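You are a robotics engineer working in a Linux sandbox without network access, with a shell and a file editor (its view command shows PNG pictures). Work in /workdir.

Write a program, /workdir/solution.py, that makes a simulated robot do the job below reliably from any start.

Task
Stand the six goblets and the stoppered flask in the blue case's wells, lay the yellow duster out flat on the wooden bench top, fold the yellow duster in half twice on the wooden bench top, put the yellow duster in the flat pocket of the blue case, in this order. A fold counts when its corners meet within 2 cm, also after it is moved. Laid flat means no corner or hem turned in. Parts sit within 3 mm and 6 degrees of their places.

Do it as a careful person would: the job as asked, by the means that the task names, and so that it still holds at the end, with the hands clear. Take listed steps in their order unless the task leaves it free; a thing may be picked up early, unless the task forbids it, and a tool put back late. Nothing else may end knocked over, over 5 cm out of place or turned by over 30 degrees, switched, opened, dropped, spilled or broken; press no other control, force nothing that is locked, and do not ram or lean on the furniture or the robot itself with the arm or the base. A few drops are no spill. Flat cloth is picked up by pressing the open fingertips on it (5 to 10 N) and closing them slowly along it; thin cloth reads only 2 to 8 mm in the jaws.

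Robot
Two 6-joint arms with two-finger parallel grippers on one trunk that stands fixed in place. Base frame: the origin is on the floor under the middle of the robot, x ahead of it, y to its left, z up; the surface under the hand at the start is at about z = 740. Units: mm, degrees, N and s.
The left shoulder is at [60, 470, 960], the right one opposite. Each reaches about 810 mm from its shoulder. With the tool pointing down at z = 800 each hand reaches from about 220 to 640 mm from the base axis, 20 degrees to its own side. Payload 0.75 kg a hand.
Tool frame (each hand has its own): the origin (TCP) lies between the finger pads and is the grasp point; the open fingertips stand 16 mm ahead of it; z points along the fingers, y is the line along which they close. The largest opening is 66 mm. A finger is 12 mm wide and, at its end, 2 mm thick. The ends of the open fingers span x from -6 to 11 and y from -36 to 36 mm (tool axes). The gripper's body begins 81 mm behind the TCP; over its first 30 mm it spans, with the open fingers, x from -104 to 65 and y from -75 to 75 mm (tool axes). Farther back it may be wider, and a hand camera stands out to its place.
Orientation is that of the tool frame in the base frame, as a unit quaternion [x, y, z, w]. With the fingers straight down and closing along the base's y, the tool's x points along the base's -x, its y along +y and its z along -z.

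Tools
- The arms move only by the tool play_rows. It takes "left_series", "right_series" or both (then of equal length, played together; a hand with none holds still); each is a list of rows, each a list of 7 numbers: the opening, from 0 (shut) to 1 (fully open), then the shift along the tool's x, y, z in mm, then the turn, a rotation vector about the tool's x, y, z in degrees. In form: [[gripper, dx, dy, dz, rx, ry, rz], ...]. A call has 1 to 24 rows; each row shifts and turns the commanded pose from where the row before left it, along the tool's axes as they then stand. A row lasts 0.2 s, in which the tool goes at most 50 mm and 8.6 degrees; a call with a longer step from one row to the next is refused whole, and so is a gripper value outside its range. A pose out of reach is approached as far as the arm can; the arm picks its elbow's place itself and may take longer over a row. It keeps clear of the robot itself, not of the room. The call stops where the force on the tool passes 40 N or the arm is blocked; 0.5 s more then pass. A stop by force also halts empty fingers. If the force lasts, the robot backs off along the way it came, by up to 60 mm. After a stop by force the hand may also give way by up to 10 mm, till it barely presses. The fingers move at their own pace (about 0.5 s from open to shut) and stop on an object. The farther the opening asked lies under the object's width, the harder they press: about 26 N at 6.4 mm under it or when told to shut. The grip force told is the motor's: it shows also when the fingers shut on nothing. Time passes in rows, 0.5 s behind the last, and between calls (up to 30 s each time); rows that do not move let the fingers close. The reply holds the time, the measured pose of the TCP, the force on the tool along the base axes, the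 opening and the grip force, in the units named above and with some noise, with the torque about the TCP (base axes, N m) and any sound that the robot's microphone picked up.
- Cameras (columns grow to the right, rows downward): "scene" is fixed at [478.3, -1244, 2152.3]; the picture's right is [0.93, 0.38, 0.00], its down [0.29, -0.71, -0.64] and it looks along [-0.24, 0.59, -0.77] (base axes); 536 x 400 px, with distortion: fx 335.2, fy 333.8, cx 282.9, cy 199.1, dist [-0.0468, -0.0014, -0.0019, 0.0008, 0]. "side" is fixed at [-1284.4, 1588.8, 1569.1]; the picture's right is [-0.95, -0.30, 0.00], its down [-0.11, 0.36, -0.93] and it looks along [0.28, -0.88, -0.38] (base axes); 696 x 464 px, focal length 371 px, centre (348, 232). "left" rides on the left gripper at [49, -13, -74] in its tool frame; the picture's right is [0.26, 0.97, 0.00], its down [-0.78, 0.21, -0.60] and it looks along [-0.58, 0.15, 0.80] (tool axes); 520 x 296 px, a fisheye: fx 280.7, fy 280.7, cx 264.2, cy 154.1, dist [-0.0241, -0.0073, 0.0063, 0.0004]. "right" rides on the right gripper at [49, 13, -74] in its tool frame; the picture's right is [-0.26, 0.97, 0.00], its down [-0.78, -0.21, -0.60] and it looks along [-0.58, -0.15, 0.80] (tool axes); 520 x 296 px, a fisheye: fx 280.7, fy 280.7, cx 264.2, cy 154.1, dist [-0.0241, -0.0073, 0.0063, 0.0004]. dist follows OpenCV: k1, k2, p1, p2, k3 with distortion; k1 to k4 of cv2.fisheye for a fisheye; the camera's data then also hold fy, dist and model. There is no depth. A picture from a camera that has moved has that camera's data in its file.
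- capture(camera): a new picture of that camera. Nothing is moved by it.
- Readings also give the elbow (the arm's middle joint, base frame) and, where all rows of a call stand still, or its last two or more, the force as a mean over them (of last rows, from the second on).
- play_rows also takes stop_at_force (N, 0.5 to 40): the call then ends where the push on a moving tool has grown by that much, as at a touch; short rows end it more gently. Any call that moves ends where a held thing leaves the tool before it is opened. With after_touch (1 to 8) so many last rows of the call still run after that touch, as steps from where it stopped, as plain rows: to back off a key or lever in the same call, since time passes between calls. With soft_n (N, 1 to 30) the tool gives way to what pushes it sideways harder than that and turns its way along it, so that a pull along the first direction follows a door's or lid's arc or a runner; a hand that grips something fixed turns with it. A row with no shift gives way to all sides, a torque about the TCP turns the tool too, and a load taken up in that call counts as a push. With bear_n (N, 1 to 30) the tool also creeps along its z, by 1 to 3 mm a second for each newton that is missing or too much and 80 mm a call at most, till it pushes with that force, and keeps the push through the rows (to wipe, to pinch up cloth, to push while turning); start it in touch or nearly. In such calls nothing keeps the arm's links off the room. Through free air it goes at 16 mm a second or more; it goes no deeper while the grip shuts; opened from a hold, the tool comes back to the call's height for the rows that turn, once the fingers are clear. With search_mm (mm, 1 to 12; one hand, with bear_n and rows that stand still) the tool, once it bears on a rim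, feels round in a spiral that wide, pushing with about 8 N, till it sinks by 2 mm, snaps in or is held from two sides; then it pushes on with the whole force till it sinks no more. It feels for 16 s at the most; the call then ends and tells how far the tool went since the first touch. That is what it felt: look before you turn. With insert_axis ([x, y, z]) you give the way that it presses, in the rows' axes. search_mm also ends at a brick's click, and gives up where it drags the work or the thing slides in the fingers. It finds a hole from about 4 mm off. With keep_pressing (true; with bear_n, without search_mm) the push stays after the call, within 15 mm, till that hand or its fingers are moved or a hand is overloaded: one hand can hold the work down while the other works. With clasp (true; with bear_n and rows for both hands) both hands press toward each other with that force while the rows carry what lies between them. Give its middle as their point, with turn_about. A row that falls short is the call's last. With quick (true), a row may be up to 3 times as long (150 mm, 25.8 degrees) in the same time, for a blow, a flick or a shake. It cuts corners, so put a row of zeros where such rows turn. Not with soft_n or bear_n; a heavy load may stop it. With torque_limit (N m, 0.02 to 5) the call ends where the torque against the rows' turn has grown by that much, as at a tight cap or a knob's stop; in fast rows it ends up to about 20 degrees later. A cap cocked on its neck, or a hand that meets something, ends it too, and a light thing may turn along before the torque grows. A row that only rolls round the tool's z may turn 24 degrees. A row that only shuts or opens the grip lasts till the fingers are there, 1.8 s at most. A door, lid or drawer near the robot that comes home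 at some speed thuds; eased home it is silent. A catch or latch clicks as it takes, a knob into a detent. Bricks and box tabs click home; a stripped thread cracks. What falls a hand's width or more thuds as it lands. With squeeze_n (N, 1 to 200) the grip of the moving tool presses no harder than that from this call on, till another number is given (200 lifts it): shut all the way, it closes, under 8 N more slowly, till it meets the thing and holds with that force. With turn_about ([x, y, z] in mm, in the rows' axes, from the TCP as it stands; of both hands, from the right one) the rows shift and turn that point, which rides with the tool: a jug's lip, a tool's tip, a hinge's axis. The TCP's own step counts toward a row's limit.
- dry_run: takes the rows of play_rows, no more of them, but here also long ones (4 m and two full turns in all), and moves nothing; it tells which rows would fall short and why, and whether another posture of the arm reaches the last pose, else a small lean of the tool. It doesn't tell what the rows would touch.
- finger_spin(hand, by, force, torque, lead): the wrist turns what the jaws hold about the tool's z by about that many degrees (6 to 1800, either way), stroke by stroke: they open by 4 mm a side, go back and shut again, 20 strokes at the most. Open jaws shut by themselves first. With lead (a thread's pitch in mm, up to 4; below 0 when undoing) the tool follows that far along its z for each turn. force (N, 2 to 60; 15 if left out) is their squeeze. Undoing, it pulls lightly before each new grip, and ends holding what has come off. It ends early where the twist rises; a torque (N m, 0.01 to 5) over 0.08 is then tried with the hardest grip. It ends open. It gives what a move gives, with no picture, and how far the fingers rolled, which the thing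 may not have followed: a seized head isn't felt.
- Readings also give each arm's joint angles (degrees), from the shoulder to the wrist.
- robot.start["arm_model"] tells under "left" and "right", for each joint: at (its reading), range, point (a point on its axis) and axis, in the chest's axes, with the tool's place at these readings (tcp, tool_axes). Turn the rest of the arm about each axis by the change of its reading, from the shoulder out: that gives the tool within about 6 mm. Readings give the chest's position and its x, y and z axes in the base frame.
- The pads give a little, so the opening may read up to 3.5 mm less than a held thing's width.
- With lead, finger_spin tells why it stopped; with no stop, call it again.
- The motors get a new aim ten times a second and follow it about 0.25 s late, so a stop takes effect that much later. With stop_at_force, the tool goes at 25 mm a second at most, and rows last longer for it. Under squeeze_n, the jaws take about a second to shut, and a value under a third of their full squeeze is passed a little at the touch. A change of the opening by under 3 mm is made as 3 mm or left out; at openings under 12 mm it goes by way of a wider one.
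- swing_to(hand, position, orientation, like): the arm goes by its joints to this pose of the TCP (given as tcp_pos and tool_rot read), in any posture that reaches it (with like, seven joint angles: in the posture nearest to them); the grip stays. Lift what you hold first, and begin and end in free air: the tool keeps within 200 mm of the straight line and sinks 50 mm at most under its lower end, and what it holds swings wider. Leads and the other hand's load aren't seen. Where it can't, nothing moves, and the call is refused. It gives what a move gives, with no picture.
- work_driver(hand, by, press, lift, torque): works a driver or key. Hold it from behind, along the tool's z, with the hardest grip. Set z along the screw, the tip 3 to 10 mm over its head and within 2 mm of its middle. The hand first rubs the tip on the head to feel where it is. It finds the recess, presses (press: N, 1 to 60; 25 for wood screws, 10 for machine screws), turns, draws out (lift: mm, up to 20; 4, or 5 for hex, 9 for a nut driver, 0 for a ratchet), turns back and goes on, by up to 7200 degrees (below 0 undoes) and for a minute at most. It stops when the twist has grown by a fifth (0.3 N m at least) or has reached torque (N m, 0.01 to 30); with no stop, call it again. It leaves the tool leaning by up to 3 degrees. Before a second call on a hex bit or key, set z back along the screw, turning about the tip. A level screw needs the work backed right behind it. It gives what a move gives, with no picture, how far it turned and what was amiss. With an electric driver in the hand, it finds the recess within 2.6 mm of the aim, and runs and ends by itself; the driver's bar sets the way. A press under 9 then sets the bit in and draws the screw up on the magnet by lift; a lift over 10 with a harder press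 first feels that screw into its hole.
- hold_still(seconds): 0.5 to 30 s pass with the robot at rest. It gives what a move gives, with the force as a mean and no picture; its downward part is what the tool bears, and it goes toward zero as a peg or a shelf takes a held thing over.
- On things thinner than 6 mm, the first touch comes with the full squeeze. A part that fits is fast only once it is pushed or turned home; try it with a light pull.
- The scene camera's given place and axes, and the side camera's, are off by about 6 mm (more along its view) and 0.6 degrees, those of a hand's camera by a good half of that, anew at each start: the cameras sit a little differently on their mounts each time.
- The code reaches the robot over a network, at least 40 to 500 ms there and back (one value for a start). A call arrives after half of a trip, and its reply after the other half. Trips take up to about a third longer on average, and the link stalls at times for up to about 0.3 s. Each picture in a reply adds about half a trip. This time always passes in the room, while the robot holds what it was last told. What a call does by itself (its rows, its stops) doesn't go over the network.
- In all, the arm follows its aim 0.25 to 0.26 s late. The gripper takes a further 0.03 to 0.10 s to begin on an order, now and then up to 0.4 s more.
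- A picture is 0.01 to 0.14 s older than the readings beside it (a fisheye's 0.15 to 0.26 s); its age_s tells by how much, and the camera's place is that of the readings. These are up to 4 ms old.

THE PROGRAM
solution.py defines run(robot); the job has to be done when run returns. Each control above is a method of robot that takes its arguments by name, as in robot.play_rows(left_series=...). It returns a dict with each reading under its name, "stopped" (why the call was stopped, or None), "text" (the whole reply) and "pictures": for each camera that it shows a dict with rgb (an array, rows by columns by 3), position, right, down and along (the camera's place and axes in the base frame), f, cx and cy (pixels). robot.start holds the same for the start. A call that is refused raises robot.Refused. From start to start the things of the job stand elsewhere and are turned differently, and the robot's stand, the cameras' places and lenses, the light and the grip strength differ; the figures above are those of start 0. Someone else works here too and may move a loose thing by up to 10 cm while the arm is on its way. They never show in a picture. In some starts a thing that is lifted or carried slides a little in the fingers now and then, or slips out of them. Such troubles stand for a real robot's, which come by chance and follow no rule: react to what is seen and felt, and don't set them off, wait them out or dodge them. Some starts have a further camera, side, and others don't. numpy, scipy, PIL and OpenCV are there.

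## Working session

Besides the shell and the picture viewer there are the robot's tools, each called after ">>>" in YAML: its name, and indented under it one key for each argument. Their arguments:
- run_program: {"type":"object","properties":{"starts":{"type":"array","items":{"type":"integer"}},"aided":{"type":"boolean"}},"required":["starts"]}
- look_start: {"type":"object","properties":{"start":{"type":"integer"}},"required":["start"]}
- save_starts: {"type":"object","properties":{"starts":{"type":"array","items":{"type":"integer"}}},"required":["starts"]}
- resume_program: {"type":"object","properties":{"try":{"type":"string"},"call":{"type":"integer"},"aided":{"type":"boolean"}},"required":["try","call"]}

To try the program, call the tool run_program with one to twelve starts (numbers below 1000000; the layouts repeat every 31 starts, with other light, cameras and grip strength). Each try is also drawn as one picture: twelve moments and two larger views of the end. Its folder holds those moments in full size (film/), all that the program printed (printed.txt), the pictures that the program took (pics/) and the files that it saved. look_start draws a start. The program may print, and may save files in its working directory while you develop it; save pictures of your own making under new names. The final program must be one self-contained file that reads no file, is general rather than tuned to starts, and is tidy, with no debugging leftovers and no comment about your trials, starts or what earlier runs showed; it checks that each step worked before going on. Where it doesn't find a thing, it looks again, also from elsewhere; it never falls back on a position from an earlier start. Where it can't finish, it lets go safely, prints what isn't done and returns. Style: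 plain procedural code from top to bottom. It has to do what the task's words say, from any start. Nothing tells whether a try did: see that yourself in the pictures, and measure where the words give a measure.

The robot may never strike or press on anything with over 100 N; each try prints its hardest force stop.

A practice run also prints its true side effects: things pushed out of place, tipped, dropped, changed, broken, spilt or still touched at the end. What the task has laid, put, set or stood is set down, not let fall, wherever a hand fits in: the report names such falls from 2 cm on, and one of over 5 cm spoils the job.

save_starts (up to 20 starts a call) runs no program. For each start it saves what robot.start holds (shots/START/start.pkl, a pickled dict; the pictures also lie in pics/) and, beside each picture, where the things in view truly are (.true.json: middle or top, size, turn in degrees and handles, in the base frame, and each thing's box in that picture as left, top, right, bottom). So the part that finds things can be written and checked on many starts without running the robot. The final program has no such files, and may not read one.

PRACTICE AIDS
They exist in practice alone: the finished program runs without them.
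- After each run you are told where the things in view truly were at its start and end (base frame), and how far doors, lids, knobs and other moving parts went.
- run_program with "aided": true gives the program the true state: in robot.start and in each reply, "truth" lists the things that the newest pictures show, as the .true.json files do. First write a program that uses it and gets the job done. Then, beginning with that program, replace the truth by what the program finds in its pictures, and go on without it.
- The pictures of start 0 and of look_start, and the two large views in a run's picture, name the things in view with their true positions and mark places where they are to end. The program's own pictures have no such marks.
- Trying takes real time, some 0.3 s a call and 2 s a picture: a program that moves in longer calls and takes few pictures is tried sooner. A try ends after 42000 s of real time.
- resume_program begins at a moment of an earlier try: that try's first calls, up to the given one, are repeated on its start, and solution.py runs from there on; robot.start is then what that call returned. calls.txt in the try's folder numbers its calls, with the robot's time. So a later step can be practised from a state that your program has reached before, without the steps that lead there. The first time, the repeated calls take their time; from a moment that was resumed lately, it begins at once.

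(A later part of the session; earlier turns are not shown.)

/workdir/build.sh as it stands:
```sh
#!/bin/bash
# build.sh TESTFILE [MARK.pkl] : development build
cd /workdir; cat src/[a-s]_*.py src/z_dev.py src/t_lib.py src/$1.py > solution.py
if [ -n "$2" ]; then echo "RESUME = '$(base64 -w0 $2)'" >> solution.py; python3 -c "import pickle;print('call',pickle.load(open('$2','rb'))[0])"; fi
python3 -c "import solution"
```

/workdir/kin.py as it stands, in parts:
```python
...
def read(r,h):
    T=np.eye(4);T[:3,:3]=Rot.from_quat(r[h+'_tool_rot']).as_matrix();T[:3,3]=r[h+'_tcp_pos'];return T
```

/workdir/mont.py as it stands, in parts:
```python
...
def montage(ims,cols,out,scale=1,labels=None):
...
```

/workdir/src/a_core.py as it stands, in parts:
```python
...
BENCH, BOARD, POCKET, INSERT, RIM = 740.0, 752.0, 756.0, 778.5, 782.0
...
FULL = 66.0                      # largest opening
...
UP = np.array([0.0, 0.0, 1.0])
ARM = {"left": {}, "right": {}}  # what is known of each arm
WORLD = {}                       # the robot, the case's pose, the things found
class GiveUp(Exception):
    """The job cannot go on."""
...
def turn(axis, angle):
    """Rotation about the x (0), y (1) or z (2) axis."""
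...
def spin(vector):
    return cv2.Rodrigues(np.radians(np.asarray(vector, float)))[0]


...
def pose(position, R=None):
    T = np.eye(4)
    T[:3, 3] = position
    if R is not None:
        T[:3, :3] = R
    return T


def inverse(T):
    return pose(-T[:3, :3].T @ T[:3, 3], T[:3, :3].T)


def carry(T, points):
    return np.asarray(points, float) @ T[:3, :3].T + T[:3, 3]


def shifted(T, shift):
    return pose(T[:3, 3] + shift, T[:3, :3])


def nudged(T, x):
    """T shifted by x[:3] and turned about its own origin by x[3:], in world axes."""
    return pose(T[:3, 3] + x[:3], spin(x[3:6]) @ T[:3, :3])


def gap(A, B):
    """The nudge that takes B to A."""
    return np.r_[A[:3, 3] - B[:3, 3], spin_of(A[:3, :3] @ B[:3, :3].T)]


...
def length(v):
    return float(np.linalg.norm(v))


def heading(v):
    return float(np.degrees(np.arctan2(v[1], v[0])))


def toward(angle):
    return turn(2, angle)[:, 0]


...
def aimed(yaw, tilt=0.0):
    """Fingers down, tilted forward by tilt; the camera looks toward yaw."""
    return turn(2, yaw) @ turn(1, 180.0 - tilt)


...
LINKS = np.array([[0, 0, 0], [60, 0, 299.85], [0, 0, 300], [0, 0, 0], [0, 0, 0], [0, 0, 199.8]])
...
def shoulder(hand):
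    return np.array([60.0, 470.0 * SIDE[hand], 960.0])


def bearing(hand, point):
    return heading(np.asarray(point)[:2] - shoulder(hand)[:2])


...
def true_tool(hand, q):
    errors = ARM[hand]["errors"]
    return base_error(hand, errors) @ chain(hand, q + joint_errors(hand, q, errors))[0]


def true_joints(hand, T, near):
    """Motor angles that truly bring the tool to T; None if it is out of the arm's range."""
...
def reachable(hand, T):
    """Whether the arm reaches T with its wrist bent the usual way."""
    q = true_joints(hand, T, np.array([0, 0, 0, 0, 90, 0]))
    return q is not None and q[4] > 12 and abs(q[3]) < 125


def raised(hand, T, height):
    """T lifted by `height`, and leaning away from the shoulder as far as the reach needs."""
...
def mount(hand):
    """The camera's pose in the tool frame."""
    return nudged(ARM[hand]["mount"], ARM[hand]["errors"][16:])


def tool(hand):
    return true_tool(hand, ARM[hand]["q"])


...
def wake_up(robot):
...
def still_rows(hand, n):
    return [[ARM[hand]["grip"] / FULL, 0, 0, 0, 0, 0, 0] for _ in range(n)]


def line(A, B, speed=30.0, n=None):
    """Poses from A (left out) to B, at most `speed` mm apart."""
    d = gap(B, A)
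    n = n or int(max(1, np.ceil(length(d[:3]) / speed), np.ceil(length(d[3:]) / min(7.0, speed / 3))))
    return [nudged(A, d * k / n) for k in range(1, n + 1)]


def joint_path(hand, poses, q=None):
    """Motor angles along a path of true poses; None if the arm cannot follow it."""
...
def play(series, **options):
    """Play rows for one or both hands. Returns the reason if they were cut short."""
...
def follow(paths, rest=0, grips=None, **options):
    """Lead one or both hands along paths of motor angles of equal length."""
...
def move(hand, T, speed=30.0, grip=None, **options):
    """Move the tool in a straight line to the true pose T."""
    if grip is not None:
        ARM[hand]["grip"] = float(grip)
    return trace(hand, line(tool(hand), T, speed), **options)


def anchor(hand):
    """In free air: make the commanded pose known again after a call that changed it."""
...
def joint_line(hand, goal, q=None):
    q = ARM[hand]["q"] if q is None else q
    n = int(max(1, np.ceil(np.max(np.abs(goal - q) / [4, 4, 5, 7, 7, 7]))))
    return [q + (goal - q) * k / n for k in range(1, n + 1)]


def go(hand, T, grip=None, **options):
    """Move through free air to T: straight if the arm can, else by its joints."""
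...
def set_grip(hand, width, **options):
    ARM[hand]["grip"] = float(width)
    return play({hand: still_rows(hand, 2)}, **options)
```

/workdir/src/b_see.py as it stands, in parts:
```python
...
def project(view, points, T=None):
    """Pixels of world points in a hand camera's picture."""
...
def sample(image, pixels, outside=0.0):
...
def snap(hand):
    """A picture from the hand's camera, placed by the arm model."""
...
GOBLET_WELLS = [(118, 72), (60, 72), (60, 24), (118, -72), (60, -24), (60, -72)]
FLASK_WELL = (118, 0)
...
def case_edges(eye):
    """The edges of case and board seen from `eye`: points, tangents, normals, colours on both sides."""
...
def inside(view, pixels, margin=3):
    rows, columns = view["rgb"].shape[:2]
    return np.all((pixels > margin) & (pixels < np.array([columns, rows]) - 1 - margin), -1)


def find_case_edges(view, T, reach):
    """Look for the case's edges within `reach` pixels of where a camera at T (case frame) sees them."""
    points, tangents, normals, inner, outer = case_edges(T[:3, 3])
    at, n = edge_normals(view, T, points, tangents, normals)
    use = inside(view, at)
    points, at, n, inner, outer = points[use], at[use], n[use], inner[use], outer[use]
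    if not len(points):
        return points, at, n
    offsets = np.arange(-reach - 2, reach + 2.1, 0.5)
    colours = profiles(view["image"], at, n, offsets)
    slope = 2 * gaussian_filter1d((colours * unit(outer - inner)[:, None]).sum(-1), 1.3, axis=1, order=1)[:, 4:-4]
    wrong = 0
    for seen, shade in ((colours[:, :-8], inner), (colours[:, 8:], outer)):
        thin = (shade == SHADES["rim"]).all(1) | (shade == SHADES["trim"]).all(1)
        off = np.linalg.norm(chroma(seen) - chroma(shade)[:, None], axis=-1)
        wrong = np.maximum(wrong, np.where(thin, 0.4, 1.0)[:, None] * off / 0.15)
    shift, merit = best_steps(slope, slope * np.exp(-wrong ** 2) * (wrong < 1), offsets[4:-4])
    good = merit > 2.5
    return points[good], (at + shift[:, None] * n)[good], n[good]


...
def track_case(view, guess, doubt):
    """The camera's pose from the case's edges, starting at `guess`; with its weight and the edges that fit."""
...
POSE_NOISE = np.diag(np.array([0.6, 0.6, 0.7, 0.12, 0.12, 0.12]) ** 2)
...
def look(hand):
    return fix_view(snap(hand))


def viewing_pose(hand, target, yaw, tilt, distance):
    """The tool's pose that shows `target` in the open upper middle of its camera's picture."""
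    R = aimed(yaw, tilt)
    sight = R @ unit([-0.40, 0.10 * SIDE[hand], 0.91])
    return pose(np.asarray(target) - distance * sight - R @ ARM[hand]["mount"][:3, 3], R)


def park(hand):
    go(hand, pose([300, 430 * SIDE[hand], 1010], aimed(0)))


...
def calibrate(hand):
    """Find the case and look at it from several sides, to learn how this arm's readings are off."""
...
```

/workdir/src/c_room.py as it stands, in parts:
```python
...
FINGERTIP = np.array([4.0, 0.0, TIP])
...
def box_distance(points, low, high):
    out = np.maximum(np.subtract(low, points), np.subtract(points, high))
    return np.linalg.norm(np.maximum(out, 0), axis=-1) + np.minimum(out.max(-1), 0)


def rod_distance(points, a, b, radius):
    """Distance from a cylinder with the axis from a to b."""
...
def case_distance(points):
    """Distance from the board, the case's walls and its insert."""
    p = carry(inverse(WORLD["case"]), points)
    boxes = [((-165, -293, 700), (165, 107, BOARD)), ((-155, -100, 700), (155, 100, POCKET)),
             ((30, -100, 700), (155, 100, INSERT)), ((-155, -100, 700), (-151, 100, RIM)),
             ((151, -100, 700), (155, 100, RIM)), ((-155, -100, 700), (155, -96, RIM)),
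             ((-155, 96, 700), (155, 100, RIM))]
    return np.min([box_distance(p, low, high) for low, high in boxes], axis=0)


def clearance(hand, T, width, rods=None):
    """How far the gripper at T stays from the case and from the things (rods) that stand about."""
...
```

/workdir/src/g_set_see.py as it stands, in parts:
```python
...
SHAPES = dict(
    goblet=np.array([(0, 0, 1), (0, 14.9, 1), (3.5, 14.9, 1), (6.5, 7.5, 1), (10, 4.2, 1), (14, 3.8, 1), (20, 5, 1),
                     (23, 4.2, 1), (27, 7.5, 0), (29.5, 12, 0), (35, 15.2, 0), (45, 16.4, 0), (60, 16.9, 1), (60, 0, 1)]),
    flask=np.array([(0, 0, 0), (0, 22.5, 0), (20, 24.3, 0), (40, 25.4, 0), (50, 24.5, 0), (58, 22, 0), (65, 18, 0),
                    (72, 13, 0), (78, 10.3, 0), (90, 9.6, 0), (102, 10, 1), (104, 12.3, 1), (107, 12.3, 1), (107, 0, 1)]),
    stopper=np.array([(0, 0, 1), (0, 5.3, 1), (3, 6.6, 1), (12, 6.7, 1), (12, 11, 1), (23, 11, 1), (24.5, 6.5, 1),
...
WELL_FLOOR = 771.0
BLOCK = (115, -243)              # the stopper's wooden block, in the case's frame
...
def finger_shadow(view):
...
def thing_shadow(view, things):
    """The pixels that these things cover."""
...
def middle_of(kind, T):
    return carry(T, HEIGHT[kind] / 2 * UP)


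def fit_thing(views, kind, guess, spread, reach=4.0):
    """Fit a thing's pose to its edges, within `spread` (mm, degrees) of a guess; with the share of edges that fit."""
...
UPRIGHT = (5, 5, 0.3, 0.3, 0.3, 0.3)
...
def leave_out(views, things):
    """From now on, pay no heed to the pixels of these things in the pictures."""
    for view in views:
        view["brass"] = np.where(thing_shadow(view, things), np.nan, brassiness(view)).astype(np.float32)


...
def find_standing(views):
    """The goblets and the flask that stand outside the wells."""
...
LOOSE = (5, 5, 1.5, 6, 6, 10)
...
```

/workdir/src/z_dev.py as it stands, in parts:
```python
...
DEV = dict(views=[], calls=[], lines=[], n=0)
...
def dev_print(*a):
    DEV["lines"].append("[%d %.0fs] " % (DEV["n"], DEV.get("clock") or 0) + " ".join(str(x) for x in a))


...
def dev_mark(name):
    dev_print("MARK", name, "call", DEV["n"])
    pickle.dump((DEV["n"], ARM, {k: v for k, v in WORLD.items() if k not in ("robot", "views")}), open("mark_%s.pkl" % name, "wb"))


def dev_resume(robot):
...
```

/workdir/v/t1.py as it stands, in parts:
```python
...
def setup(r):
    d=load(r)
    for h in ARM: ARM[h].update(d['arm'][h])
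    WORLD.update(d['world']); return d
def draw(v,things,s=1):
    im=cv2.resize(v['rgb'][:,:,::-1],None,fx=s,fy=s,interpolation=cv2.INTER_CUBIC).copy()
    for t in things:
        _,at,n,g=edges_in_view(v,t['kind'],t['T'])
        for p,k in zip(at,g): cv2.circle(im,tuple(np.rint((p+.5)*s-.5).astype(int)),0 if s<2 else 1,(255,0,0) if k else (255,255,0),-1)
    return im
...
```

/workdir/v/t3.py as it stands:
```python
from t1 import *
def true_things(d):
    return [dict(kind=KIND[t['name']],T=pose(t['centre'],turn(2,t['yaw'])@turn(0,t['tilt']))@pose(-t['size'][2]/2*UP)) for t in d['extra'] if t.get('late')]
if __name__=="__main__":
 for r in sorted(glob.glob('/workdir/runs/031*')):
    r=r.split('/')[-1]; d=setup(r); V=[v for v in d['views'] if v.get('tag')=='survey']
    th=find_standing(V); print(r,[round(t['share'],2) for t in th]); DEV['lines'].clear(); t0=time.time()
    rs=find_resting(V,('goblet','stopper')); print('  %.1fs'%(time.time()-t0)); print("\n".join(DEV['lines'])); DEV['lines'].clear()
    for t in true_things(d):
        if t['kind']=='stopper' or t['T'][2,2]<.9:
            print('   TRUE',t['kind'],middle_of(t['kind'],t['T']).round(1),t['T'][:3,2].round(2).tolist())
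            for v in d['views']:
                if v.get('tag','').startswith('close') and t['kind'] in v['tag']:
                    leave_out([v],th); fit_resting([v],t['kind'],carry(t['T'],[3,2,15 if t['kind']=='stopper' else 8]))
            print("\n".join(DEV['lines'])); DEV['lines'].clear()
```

```bash
cd /workdir
cat > src/h_set.py <<'EOF'


# ---------------------------------------------------------------- moving the goblets, the flask and its stopper

# For each kind: heights at which it is held, the point of the fingers that holds it, the opening before and after.
HOLDS = dict(goblet=((47, 52), (3, 0, 0), 54, 42), flask=((104,), (3, 0, 2), 50, 38), stopper=((19,), (4, 0, 11), 42, 32))
RODS = dict(goblet=[(0, 60, 17)], flask=[(0, 66, 25.5), (66, 107, 12.5)], stopper=[(0, 24, 11), (24, 39, 6)])


def rods_of(things):
    block = carry(WORLD["case"], [*BLOCK, BOARD])
    return [(block, block + 14 * UP, 19)] + [(carry(thing["T"], a * UP), carry(thing["T"], b * UP), radius)
                                             for thing in things for a, b, radius in RODS[thing["kind"]]]


def is_upright(T):
    return T[2, 2] > 0.95


def tidied(T):
    """The same pose of a turned thing, with its y axis level."""
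    if is_upright(T):
        return pose(T[:3, 3])
    return pose(T[:3, 3], turn(2, heading(T[:3, 2])) @ turn(1, np.degrees(np.arccos(T[2, 2]))))


def grips_on(thing):
    """Ways to hold a thing: poses of the tool in its frame."""
    heights, pad = HOLDS[thing["kind"]][:2]
    angles = [(0, tilt) for tilt in range(0, 56, 5)]
    if not is_upright(thing["T"]):
        angles = [(yaw, tilt) for yaw in (0, 180) for tilt in range(-130, 131, 5)
                  if (thing["T"][:3, :3] @ aimed(yaw, tilt))[2, 2] < -0.6]
    return [pose(height * UP - aimed(*both) @ pad, aimed(*both)) for height in heights for both in angles]


def backed_off(T):
    """The pose from which the hand looks at what it is about to take at T."""
    return shifted(T, 22 * UP - 38 * T[:3, 2])


def ease(T):
    """From 0 down: how much the right arm is cramped or twisted at T."""
    q = true_joints("right", T, np.array([0, 0, 0, 0, 90, 0]))
    wrist = T[:3, 3] - LINKS[5, 2] * T[:3, 2] - shoulder("right")
    return -max(250 - length(wrist[:2]), 0) / 15 - abs(q[3]) / 60 - abs(q[5]) / 60 - max(25 - q[4], 0) / 4


def best_turn(T, grip, turns, width, rods):
    """For a thing at T that may be turned about the vertical: the best pose of the tool, and its merit."""
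    best = (-np.inf, None)
    for angle in turns:
        at = nudged(T, np.r_[0, 0, 0, 0, 0, angle]) @ grip
        poses = at, backed_off(at), shifted(at, 55 * UP), shifted(at, 5 * toward(bearing("right", at[:3, 3])) - 4 * UP)
        if all(reachable("right", P) for P in poses) and ease(at) + 12 > best[0]:
            room = clearance("right", at, width, rods)
            if room > 2 and min(clearance("right", P, width, rods) for P in poses[1:3]) > 3:
                best = max(best, (min(room, 12) + ease(at), at), key=lambda entry: entry[0])
    return best


ANY_TURN = range(-180, 180, 12)


def plan_transfer(candidates, goal, things):
    """Which of these things to bring to the goal, and how: (thing, grip, pose to take it, pose to leave it)."""
    best, placings = (-np.inf, None), {}
    for thing in candidates:
        _, _, before, after = HOLDS[thing["kind"]]
        rods = rods_of([other for other in things if other is not thing])
        for grip in grips_on(thing):
            if grip.tobytes() not in placings:
                placings[grip.tobytes()] = best_turn(goal, grip, ANY_TURN, after, rods)
            merit, leave = placings[grip.tobytes()]
            merit -= 5 * (1 + grip[2, 2]) + length((thing["T"] - goal)[:2, 3]) / 200
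            if merit + 12 > best[0]:
                more, take = best_turn(thing["T"], grip, ANY_TURN if is_upright(thing["T"]) else [0], before, rods)
                if merit + more > best[0]:
                    best = (merit + more, (thing, grip, take, leave))
    dev_print("plan", round(best[0], 1), best[1] and [(T[:3, 3].round(), round(heading(T[:2, 1]) - 90), round(np.degrees(np.arccos(-T[2, 2])))) for T in best[1][2:]])  #DEV
    return best[1]


def load_points(kind, grip):
    """Points on a held thing, in the tool frame."""
    ring = np.array([toward(a) for a in range(0, 360, 30)])
    return carry(inverse(grip), np.vstack([h * UP + r * ring for h, r, _ in SHAPES[kind][1::2]]))


def travel(T, rods, load=None, speed=26.0):
    """Bring the right hand to T: up, across and down, as low as it and its load stay clear."""
    start, width = tool("right"), max(ARM["right"]["width"], ARM["right"]["grip"])
    goal = true_joints("right", T, np.array([0, 0, 0, 0, 90, 0]))

    def room(q):
        P = true_tool("right", q)
        points = carry(P, np.vstack([FINGERTIP] + ([] if load is None else [load])))
        return min(clearance("right", P, width, rods), case_distance(points).min(), points[:, 2].min() - BENCH,
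                   *[rod_distance(points, *rod).min() for rod in rods])

    lowest = min(start[2, 3], T[2, 3])
    for height in lowest + np.array([0, 20, 35, 50, 65, 80, 100, 125, 150, 180, 220]):
        first, last = (raised("right", P, max(height - P[2, 3], 0)) if height > P[2, 3] else P for P in (start, T))
        up = joint_path("right", line(start, first, 16))
        down = joint_path("right", [T] + line(T, last, 16), goal)
        if up is None or down is None:
            continue
        across = joint_path("right", line(first, last, speed), up[-1])
        if across is None or np.abs(across[-1] - down[-1]).max() > 1:
            across = joint_line("right", down[-1], up[-1])
        if min(room(q) for q in up[-1:] + across) > 7 and min(room(q) for q in up[1:] + down[2:] + up[-1:]) > 1:
            dev_print("travel at", round(height), "rows", len(up), len(across), len(down))  #DEV
            return follow({"right": up * (first is not start) + across + down[-2::-1] * (last is not T)}, rest=1)
    raise GiveUp("the right hand finds no clear way")


def survey_set():
    """Look over board and case; returns the pictures."""
    views = []
    for x, y, yaw, distance in ((-20, -190, 0, 370), (70, -215, 55, 330), (60, -40, 25, 300)):
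        spot = carry(WORLD["case"], [x, y, RIM])
        poses = [viewing_pose("right", spot, yaw, tilt, distance) for tilt in range(-15, 45, 5)]
        T = next((T for T in poses if reachable("right", T) and ease(T) > -4), poses[-1])
        go("right", T, grip=FULL, rest=2)
        views.append(look("right"))
        views[-1]["tag"] = "set"  #DEV
    return views


def well_pose(well):
    return pose(carry(WORLD["case"], [*well, WELL_FLOOR]))


def find_seated(views):
    """The things that stand in wells, each with how far it is off its place (mm) and leans (degrees)."""
    things = []
    for kind, well in [("goblet", well) for well in GOBLET_WELLS] + [("flask", FLASK_WELL)]:
        T, share = fit_thing(views, kind, shifted(well_pose(well), UP), (2, 2, 2.5, 5, 5, 1), 7.0)
        if share > 0.33:
            things.append(dict(kind=kind, T=T, share=share, well=well, lean=np.degrees(np.arccos(T[2, 2])),
                               off=length(middle_of(kind, T) - middle_of(kind, well_pose(well)))))
        dev_print("  well", well, round(share, 2), share > 0.33 and (gap(T, well_pose(well)).round(1)))  #DEV
    leave_out(views, things)
    return things


def take(thing, grip, at, others):
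    """Look at a thing from close by and take it; returns the pose of the tool in its frame, or None."""
    kind, rods = thing["kind"], rods_of(others)
    ARM["right"]["grip"] = HOLDS[kind][2]
    travel(backed_off(at), rods + rods_of([thing])[1:])
    play({"right": still_rows("right", 1)})
    view = snap("right")
    view["tag"] = "take"  #DEV
    leave_out([view], [other for other in others if length(other["T"][:3, 3] - view["T"][:3, 3]) < length(thing["T"][:3, 3] - view["T"][:3, 3])])
    T, share = fit_thing([view], kind, thing["T"], UPRIGHT[:2] + (1, 0.5, 0.5, 0.5) if is_upright(thing["T"]) else LOOSE, 6.0)
    dev_print("take", kind, gap(T, thing["T"]).round(1), round(share, 2)); view["things"] = [dict(kind=kind, T=T)]  #DEV
    if share < 0.4:
        return None
    at = tidied(T) @ inverse(thing["T"]) @ at
    why = move("right", at, speed=12, rest=1)
    dev_print(" at", gap(tool("right"), at).round(1))  #DEV
    if length(gap(tool("right"), at)[:3]) > 1.5 and not why:
        why = move("right", at, rest=1)
    grip = inverse(tool("right")) @ T
    grip[1, 3] -= middle_of(kind, grip)[1]
    if not why:
        set_grip("right", 0)
    dev_print(" shut", ARM["right"]["width"], gap(tool("right"), at).round(1))  #DEV
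    return inverse(grip) if not why and ARM["right"]["width"] > 15 else None


def see_held(kind, grip, others):
    """Look at the held thing over the case; returns the grip as it is now, and how the arm's model is off."""
    view = snap("right")
    modelled = view["T"]
    hand = modelled @ inverse(mount("right"))
    T, share = fit_thing([view], kind, hand @ inverse(grip), (2, 2, 3, 4, 4, 4), 5.0)
    view["hidden"] = thing_shadow(view, others + [dict(kind=kind, T=T)]) | finger_shadow(view)
    seen, _, fits = track_case(view, modelled, 4 * POSE_NOISE)
    dev_print("held", gap(T, hand @ inverse(grip)).round(1), round(share, 2), "case", gap(seen, modelled).round(1), fits); view["things"] = [dict(kind=kind, T=T)]; view["tag"] = "held"; view["seen"] = seen  #DEV
    return (inverse(T) @ hand if share > 0.3 else None), (seen @ inverse(modelled) if fits > 15 else np.eye(4))


def upright_at(spot, grip):
    """The tool's pose, turned as little as need be, that holds the thing upright with its foot at a spot."""
    R = (tool("right") @ inverse(grip))[:3, :3]
    return pose(spot, spin(np.degrees(np.cross(R[:, 2], UP))) @ R) @ grip


def foot_of(grip):
    return (tool("right") @ inverse(grip))[:3, 3]
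EOF
python3 - <<'EOF'
s=open('/workdir/src/b_see.py').read()
s=s.replace('''    use = inside(view, at)
''','''    use = inside(view, at)
    if "hidden" in view:
        use &= sample(np.float32(view["hidden"]), at) == 0
''')
open('/workdir/src/b_see.py','w').write(s)
s=open('/workdir/src/c_room.py').read()
s=s.replace('''    return np.min([box_distance(p, low, high) for low, high in boxes], axis=0)''','''    leaflet = np.maximum(200 + 0.45 * (p[:, 2] - BENCH) - p[:, 0], np.abs(p[:, 1] + 93) - 225)
    return np.min([box_distance(p, low, high) for low, high in boxes] + [leaflet], axis=0)''')
s=s.replace("Distance from the board, the case's walls and its insert.","Distance from the board, the case's walls, its insert and the room behind it where the leaflet leans.")
open('/workdir/src/c_room.py','w').write(s)
EOF
cat > src/t_gob1.py <<'EOF'
def main(robot):
    if not dev_resume(robot):
        wake_up(robot)
        park("left"); calibrate("right"); dev_mark("calr")
    for well in GOBLET_WELLS:
        views = survey_set()
        seated = find_seated(views)
        things = [dict(t, T=tidied(t["T"])) for t in find_standing(views)] + seated
        goal = well_pose(well)
        plan = plan_transfer([t for t in things if t["kind"] == "goblet" and "well" not in t], goal, things)
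        if plan is None:
            break
        thing, grip, at, leave = plan
        others = [t for t in things if t is not thing]
        grip = take(thing, grip, at, others)
        if grip is None:
            break
        travel(shifted(leave, 22 * UP), rods_of(others), load_points("goblet", grip))
        grip, off = see_held("goblet", grip, others)
        spot = carry(inverse(off), goal[:3, 3])
        for h in (15, 12, 10):
            move("right", upright_at(spot + h * UP, grip), rest=1)
            dev_print(" over", h, (foot_of(grip) - spot).round(1))
        grip, off = see_held("goblet", grip, others)
        spot = carry(inverse(off), goal[:3, 3]); dev_print(" over", (foot_of(grip) - spot).round(1))
        axis = (tool("right")[:3, :3].T @ -UP).tolist()
        play({"right": still_rows("right", 10)}, bear_n=3, insert_axis=axis)
        dev_print(" borne", (foot_of(grip) - spot).round(1), ARM["right"]["force"])
        if (foot_of(grip) - spot)[2] > 3:
            play({"right": still_rows("right", 4)}, bear_n=8, insert_axis=axis, search_mm=3)
            dev_print(" searched", (foot_of(grip) - spot).round(1), ARM["right"]["force"], DEV["calls"][-1][3][:260].replace("\n", " "))
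        see_held("goblet", grip, others)
        set_grip("right", 42)
        move("right", shifted(tool("right"), 60 * UP), speed=14)
        anchor("right")
    find_seated(survey_set())
EOF
./build.sh t_gob1; cd v; cat > t4.py <<'EOF'
from t1 import *
for r in ('031_start2','031_start19','031_start18'):
    d=setup(r); V=[v for v in d['views'] if v.get('tag')=='survey']
    things=[dict(t,T=tidied(t['T'])) for t in find_standing(V)]; DEV['lines'].clear(); print(r)
    for well in GOBLET_WELLS:
        t0=time.time(); plan=plan_transfer([t for t in things if t['kind']=='goblet' and 'well' not in t],well_pose(well),things)
        print('%.1fs'%(time.time()-t0),well,DEV['lines'][-1])
        if plan: plan[0].update(T=well_pose(well),well=well)
    plan=plan_transfer([t for t in things if t['kind']=='flask'],well_pose(FLASK_WELL),things); print(DEV['lines'][-1])
EOF
python3 t4.py
```

```text
031_start2
1.0s (118, 72) [0 0s] plan 17.3 [(array([ 485., -204.,  806.]), -72, 50), (array([570.,  54., 825.]), 48, 50)]
1.5s (60, 72) [0 0s] plan 19.1 [(array([ 380., -167.,  806.]), -48, 35), (array([513.,  55., 825.]), 48, 35)]
1.6s (60, 24) [0 0s] plan 20.9 [(array([ 513., -265.,  805.]), 24, 25), (array([512.,   7., 824.]), 60, 25)]
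0.8s (118, -72) [0 0s] plan 22.6 [(array([ 394., -233.,  800.]), 36, 15), (array([571., -89., 819.]), 36, 15)]
0.6s (60, -24) [0 0s] plan 22.1 [(array([ 440., -290.,  805.]), 24, 15), (array([512., -40., 824.]), 60, 15)]
1.6s (60, -72) [0 0s] plan 18.7 [(array([ 312., -217.,  805.]), 48, 15), (array([512., -88., 824.]), 60, 15)]
[0 0s] plan 21.7 [(array([ 576., -192.,  859.]), 24, 35), (array([570., -18., 878.]), 36, 35)]
031_start19
2.3s (118, 72) [0 0s] plan 20.4 [(array([ 460., -265.,  805.]), 60, 25), (array([559., -33., 824.]), 48, 25)]
1.0s (60, 72) [0 0s] plan 22.2 [(array([ 321., -267.,  804.]), 36, 10), (array([501., -34., 824.]), 48, 10)]
1.6s (60, 24) [0 0s] plan 22.0 [(array([ 487., -374.,  804.]), 12, 10), (array([502., -82., 824.]), 60, 10)]
2.6s (118, -72) [0 0s] plan 22.3 [(array([ 322., -353.,  804.]), 24, 0), (array([ 562., -178.,  823.]), 36, 0)]
2.2s (60, -24) [0 0s] plan 21.8 [(array([ 385., -297.,  804.]), 60, 0), (array([ 502., -129.,  823.]), 72, 0)]
2.2s (60, -72) [0 0s] plan 18.9 [(array([ 392., -351.,  805.]), 60, 20), (array([ 503., -178.,  824.]), 60, 20)]
[0 0s] plan 22.9 [(array([ 555., -265.,  859.]), 24, 15), (array([ 560., -106.,  878.]), 36, 15)]
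031_start18
1.6s (118, 72) [0 0s] plan 19.3 [(array([ 489., -214.,  806.]), 0, 35), (array([554.,  22., 825.]), 48, 35)]
1.8s (60, 72) [0 0s] plan 21.3 [(array([ 510., -331.,  800.]), 12, 20), (array([496.,  20., 819.]), 48, 20)]
1.5s (60, 24) [0 0s] plan 22.3 [(array([ 388., -230.,  805.]), 36, 15), (array([497., -28., 824.]), 60, 15)]
1.0s (118, -72) [0 0s] plan 22.6 [(array([ 448., -310.,  805.]), 24, 10), (array([ 560., -122.,  824.]), 36, 10)]
1.0s (60, -24) [0 0s] plan 22.1 [(array([ 299., -241.,  805.]), 48, 10), (array([499., -76., 824.]), 60, 10)]
1.9s (60, -72) [0 0s] plan 18.6 [(array([ 308., -315.,  805.]), 84, 20), (array([ 501., -124.,  824.]), 60, 20)]
[0 0s] plan 22.3 [(array([ 555., -210.,  859.]), 24, 25), (array([556., -51., 878.]), 36, 25)]
```

>>> run_program:
  starts: [2,19]
  aided: true

```text
start 2: the program ran to its end; ended at 200 s after 103 calls; force stops 0; side effects: ss goblet3 is still touched; picture: runs/032_start2/film.png
truly, at the start (base frame, mm): small goblet middle [305.0, -217.0, 782.0], turned -112.0 degrees; small goblet middle [479.0, -200.0, 782.0], turned -168.0 degrees; small goblet middle [372.0, -164.0, 782.0], turned -90.0 degrees; small goblet middle [386.0, -233.0, 782.0], turned 71.0 degrees; small goblet middle [505.0, -263.0, 782.0], turned -132.0 degrees; small goblet middle [431.0, -289.0, 782.0], turned -109.0 degrees; engraved flask middle [569.0, -190.0, 805.0], turned -136.0 degrees; flask stopper middle [563.0, -327.0, 751.0], turned -158.0 degrees; yellow duster middle [533.0, 387.0, 755.0], its own corners [[471.0, 319.0, 741.0], [438.0, 377.0, 758.0], [609.0, 474.0, 741.0], [569.0, 309.0, 748.0]], 31% lying open; wooden bench top top [630.0, 110.0, 740.0], turned 90.0 degrees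; flat pocket of the blue case top [385.0, -17.0, 756.0], turned 90.0 degrees; goblet set board middle [445.0, -110.0, 753.0], turned -90.0 degrees; blue presentation case middle [445.0, -17.0, 767.0], turned -90.0 degrees
truly, at the end (base frame, mm): small goblet middle [305.0, -217.0, 782.0], turned -112.0 degrees; small goblet middle [546.0, 35.0, 792.0], turned -47.0 degrees; small goblet middle [515.0, 64.0, 809.0], turned 13.0 degrees; small goblet middle [563.0, -92.0, 819.0], turned 69.0 degrees; small goblet middle [378.0, -25.0, 774.0], turned -154.0 degrees; small goblet middle [431.0, -289.0, 782.0], turned -109.0 degrees; engraved flask middle [569.0, -190.0, 805.0], turned -136.0 degrees; flask stopper middle [563.0, -327.0, 751.0], turned -159.0 degrees; yellow duster middle [533.0, 387.0, 755.0], its own corners [[471.0, 319.0, 741.0], [438.0, 377.0, 758.0], [609.0, 474.0, 741.0], [569.0, 309.0, 748.0]], 31% lying open; wooden bench top top [630.0, 110.0, 740.0], turned 90.0 degrees; flat pocket of the blue case top [385.0, -16.0, 756.0], turned 90.0 degrees; blue presentation case middle [446.0, -16.0, 767.0], turned -90.0 degrees; goblet set board middle [445.0, -110.0, 753.0], turned -90.0 degrees; goblet set leaflet middle [811.0, -41.0, 873.0], turned -90.0 degrees
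Traceback (most recent call last):
  File "solution.py", line 1892, in run
    main(Spy(robot))
    ~~~~^^^^^^^^^^^^
  File "solution.py", line 1975, in main
    move("right", upright_at(spot + h * UP, grip), rest=1)
    ~~~~^^^^^^^^^^^^^^^^^^^^^^^^^^^^^^^^^^^^^^^^^^^^^^^^^^
  File "solution.py", line 377, in move
    return trace(hand, line(tool(hand), T, speed), **options)
  File "solution.py", line 369, in trace
    raise GiveUp("a move of the %s hand is out of its reach" % hand)
<run_path>.GiveUp: a move of the right hand is out of its reach

start 19: the program ran to its end; ended at 301 s after 162 calls; force stops 0; side effects: none; picture: runs/032_start19/film.png
truly, at the start (base frame, mm): small goblet middle [320.0, -275.0, 782.0], turned -90.0 degrees; small goblet middle [320.0, -360.0, 782.0], turned -90.0 degrees; small goblet middle [384.0, -306.0, 782.0], turned -37.0 degrees; small goblet middle [390.0, -360.0, 782.0], turned -90.0 degrees; small goblet middle [460.0, -275.0, 782.0], turned -90.0 degrees; small goblet middle [484.0, -383.0, 782.0], turned -72.0 degrees; engraved flask middle [555.0, -275.0, 805.0], turned -90.0 degrees; yellow duster middle [553.0, 290.0, 758.0], its own corners [[478.0, 210.0, 741.0], [478.0, 306.0, 748.0], [635.0, 355.0, 741.0], [568.0, 200.0, 741.0]], 28% lying open; wooden bench top top [630.0, 10.0, 740.0], turned 90.0 degrees; flat pocket of the blue case top [385.0, -117.0, 756.0], turned 90.0 degrees; goblet set board middle [445.0, -210.0, 753.0], turned -90.0 degrees; blue presentation case middle [445.0, -117.0, 767.0], turned -90.0 degrees
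truly, at the end (base frame, mm): small goblet middle [514.0, 91.0, 757.0], turned -156.0 degrees; small goblet middle [558.0, -206.0, 798.0], turned -79.0 degrees; small goblet middle [499.0, -158.0, 798.0], turned -33.0 degrees; small goblet middle [505.0, -194.0, 809.0], turned -86.0 degrees; small goblet middle [541.0, -75.0, 792.0], turned -65.0 degrees; small goblet middle [500.0, -111.0, 798.0], turned -36.0 degrees; engraved flask middle [555.0, -275.0, 805.0], turned -90.0 degrees; flask stopper middle [562.0, -405.0, 771.0], turned 35.0 degrees; yellow duster middle [553.0, 290.0, 758.0], its own corners [[478.0, 210.0, 741.0], [478.0, 306.0, 748.0], [635.0, 355.0, 741.0], [568.0, 200.0, 741.0]], 28% lying open; wooden bench top top [630.0, 10.0, 740.0], turned 90.0 degrees; flat pocket of the blue case top [379.0, -135.0, 756.0], turned 90.0 degrees; blue presentation case middle [439.0, -135.0, 767.0], turned -90.0 degrees; goblet set board middle [445.0, -210.0, 753.0], turned -90.0 degrees; goblet set leaflet middle [794.0, -199.0, 873.0], turned -92.0 degrees
```

```bash
cd /workdir && grep -v "view \|  well\|   goblet\|   flask" runs/032_start19/log.txt | cut -c1-330 | head -60
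```

```text
[17 22s] MARK calr call 17
[23 31s] plan 20.4 [(array([ 460., -265.,  805.]), 60, 25), (array([559., -33., 824.]), 48, 25)]
[23 31s] travel at 862 rows 1 8 2
[26 37s] take goblet [-0.7 -0.2  0.7 -0.2  0.  -0. ] 0.94
[27 40s]  at [ 1.   0.   1.  -0.1 -0.1 -0.1]
[28 41s]  shut 31.9 [ 1.9  0.6  1.3 -0.  -0.3 -0.1]
[28 41s] travel at 857 rows 4 10 2
[30 45s] held [ 1.4  1.8 -0.7  0.7  0.6 -0. ] 0.75 case [ 0.1 -0.7  0.  -0.  -0.1 -0.1] 27
[31 46s]  over 15 [ 0.4  0.2 14.7]
[32 47s]  over 12 [ 0.9  0.8 15.7]
[33 48s]  over 10 [ 0.8  0.8 13.6]
[34 48s] held [ 0.1  0.1 -0.1 -0.1  0.  -0. ] 0.8 case [ 0.  -0.9  0.  -0.  -0.  -0.1] 29
[34 48s]  over [ 0.8  0.7 13.4]
[35 52s]  borne [7.  5.6 8.3] [8.  6.9 2.4]
[36 68s]  searched [10.4  8.4  5.6] [ 0.9  0.9 10.7] clock: 68.4 left_tcp_pos: [298.4, 430.3, 1008.8] left_tool_rot: [0.002, 1.0, -0.001, 0.001] left_contact_force: [1.0, 0.2, -0.2] left_mean force: [0.99, 0.04, -0.17] left_torque: [0.0, 0.04, 0.01] left_grip_width: 66.0 left_finger_force: 0.1 left_joint angles:
[37 68s] held [-2.8 -2.4  3.1 -2.1  3.5  0. ] 0.8 case [ 0.6 -0.6 -0.4 -0.  -0.  -0. ] 23
[46 82s] plan 22.2 [(array([ 320., -267.,  799.]), 36, 10), (array([501., -34., 819.]), 48, 10)]
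[46 82s] travel at 859 rows 1 9 2
[49 88s] take goblet [ 1.  -0.5  0.3 -0.  -0.3 -0. ] 0.83
[50 90s]  at [ 0.3  1.3  1.6  0.1 -0.4  0.1]
[52 93s]  shut 31.9 [-0.8  1.   0.4  0.3 -0.   0.1]
[52 93s] travel at 850 rows 4 12 2
[54 98s] held [ 1.5  1.2 -0.9 -0.  -0.  -0. ] 0.82 case [-0.6 -0.3 -1.1 -0.  -0.2 -0.1] 47
[55 99s]  over 15 [ 0.7  0.8 13.3]
[56 100s]  over 12 [-0.   0.2 11.5]
[57 101s]  over 10 [-0.5 -0.4  6.6]
[58 101s] held [ 0.3  0.2 -0.5  0.2  0.2 -0. ] 0.79 case [-0.6 -0.4 -0.8  0.  -0.2 -0.2] 0
[58 101s]  over [-0.2  0.3  7. ]
[59 104s]  borne [0.3 1.3 6.8] [2.8 2.7 6. ]
[60 122s]  searched [1.4 2.5 1.6] [ 5.2  6.1 10.6] clock: 121.5 left_tcp_pos: [298.2, 430.3, 1009.2] left_tool_rot: [0.002, 1.0, -0.001, 0.002] left_contact_force: [0.6, -0.2, -0.3] left_mean force: [0.21, -0.04, -0.02] left_torque: [0.0, 0.03, 0.0] left_grip_width: 66.0 left_finger_force: 0.1 left_joint angle
[61 122s] held [ 1.1 -0.4  0.1 -1.6 -0.4 -0. ] 0.27 case [ 1.6  1.5  2.3  0.2 -0.  -0. ] 20
[62 124s] stopped: out of reach
[70 135s] plan 22.3 [(array([ 489., -366.,  804.]), 12, 5), (array([502., -82., 823.]), 48, 5)]
[70 135s] travel at 864 rows 1 10 2
[73 142s] take goblet [-0.8 -8.   0.2 -0.1 -0.5 -0. ] 0.71
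[74 144s]  at [-1.3  0.4 -0.2  0.1 -0.  -0.3]
[75 146s]  shut 31.9 [-1.2  0.2 -0.8  0.3 -0.  -0.1]
[75 146s] travel at 838 rows 3 12 2
[77 150s] held [ 0.8  0.2  1.  -0.2 -0.2 -0. ] 0.8 case [ 3.1  5.3 -0.2  0.5 -0.3  0.1] 51
[78 151s]  over 15 [-0.5 -0.  15.2]
[79 152s]  over 12 [ 0.2 -0.1 10.7]
[80 153s]  over 10 [ 0.1 -0.2  9.9]
[81 153s] held [ 0.   0.1 -0.1  0.1  0.  -0. ] 0.7 case [ 3.4  5.5 -0.1  0.4 -0.2  0. ] 52
[81 153s]  over [ 0.2 -0.3  9.9]
[82 156s]  borne [ 2.4  2.5 -2.5] [-1.8 -1.2  5.9]
[83 156s] held [ 1.5  1.7 -1.3  0.7 -0.7 -0. ] 0.72 case [ 2.7  5.4  0.   0.3 -0.2 -0. ] 52
[92 169s] plan 22.3 [(array([ 324., -345.,  804.]), 24, 0), (array([ 562., -178.,  823.]), 36, 0)]
[92 169s] travel at 864 rows 1 11 2
[95 176s] take goblet [-1.6 -8.3 -0.  -0.3 -0.1 -0. ] 0.76
[96 178s]  at [ 1.  -0.2  1.4  0.3  0.1  0. ]
[98 180s]  shut 32.2 [ 0.9 -1.8  0.  -0.1 -0.1 -0.1]
[98 180s] travel at 884 rows 5 12 4
[100 186s] held [ 1.1  0.6  0.2  0.8  0.1 -0. ] 0.8 case [ 2.1  4.   0.1  0.3 -0.2  0.1] 23
[101 187s]  over 15 [-1.3 -1.3 16.4]
[102 188s]  over 12 [-0.7 -1.2 10.3]
[103 189s]  over 10 [-0.5 -1.   8.8]
[104 189s] held [ 0.1  0.3  0.1  0.4 -0.1 -0. ] 0.79 case [ 2.1  4.1 -0.4  0.3 -0.2 -0.1] 16
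[104 189s]  over [-0.5 -0.8  8.4]
[105 192s]  borne [ 2.4  0.7 -3.6] [-4.  -2.2  5. ]
[106 192s] held [ 1.9  1.2 -1.5  0.5 -1.1 -0. ] 0.7 case [ 1.9  4.5 -0.2  0.3 -0.2 -0. ] 15
```

```bash
cd /workdir/v && cat > sh.py <<'EOF'
# sh.py RUN cols scale tags/ids : views with the fitted things (and the wells) drawn in
from t1 import *
d=setup(sys.argv[1]); sel=[]
for p in sys.argv[4].split(','):
    if '~' in p: a,b=p.split('~'); sel+=d['views'][int(a or 0):(int(b) if b else None)]
    elif p.lstrip('-').isdigit(): sel.append(d['views'][int(p)])
    else: sel+=[v for v in d['views'] if v.get('tag')==p]
sel=sorted(sel,key=lambda v:v['id'])[int(sys.argv[5]) if len(sys.argv)>5 else 0:][:int(sys.argv[6]) if len(sys.argv)>6 else 12]
ims=[]
for v in sel:
    im=draw(v,v.get('things',[]),2)
    if 'seen' in v:
        P=case_edges(carry(inverse(v['case']),v['seen'][:3,3]))[0]
        for p in project(v,carry(v['case'],P),v['seen']): cv2.circle(im,tuple(np.clip(np.rint((p+.5)*2-.5),-99,9999).astype(int)),1,(0,255,0),-1)
    ims.append(im)
montage(ims,int(sys.argv[2]),'/workdir/v/a.png',float(sys.argv[3])/2,["%d c%d %s"%(v['id'],v['call'],v.get('tag','')) for v in sel])
EOF
python3 sh.py 032_start19 3 1.25 take,held 0 9
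```

```text
(no output)
```

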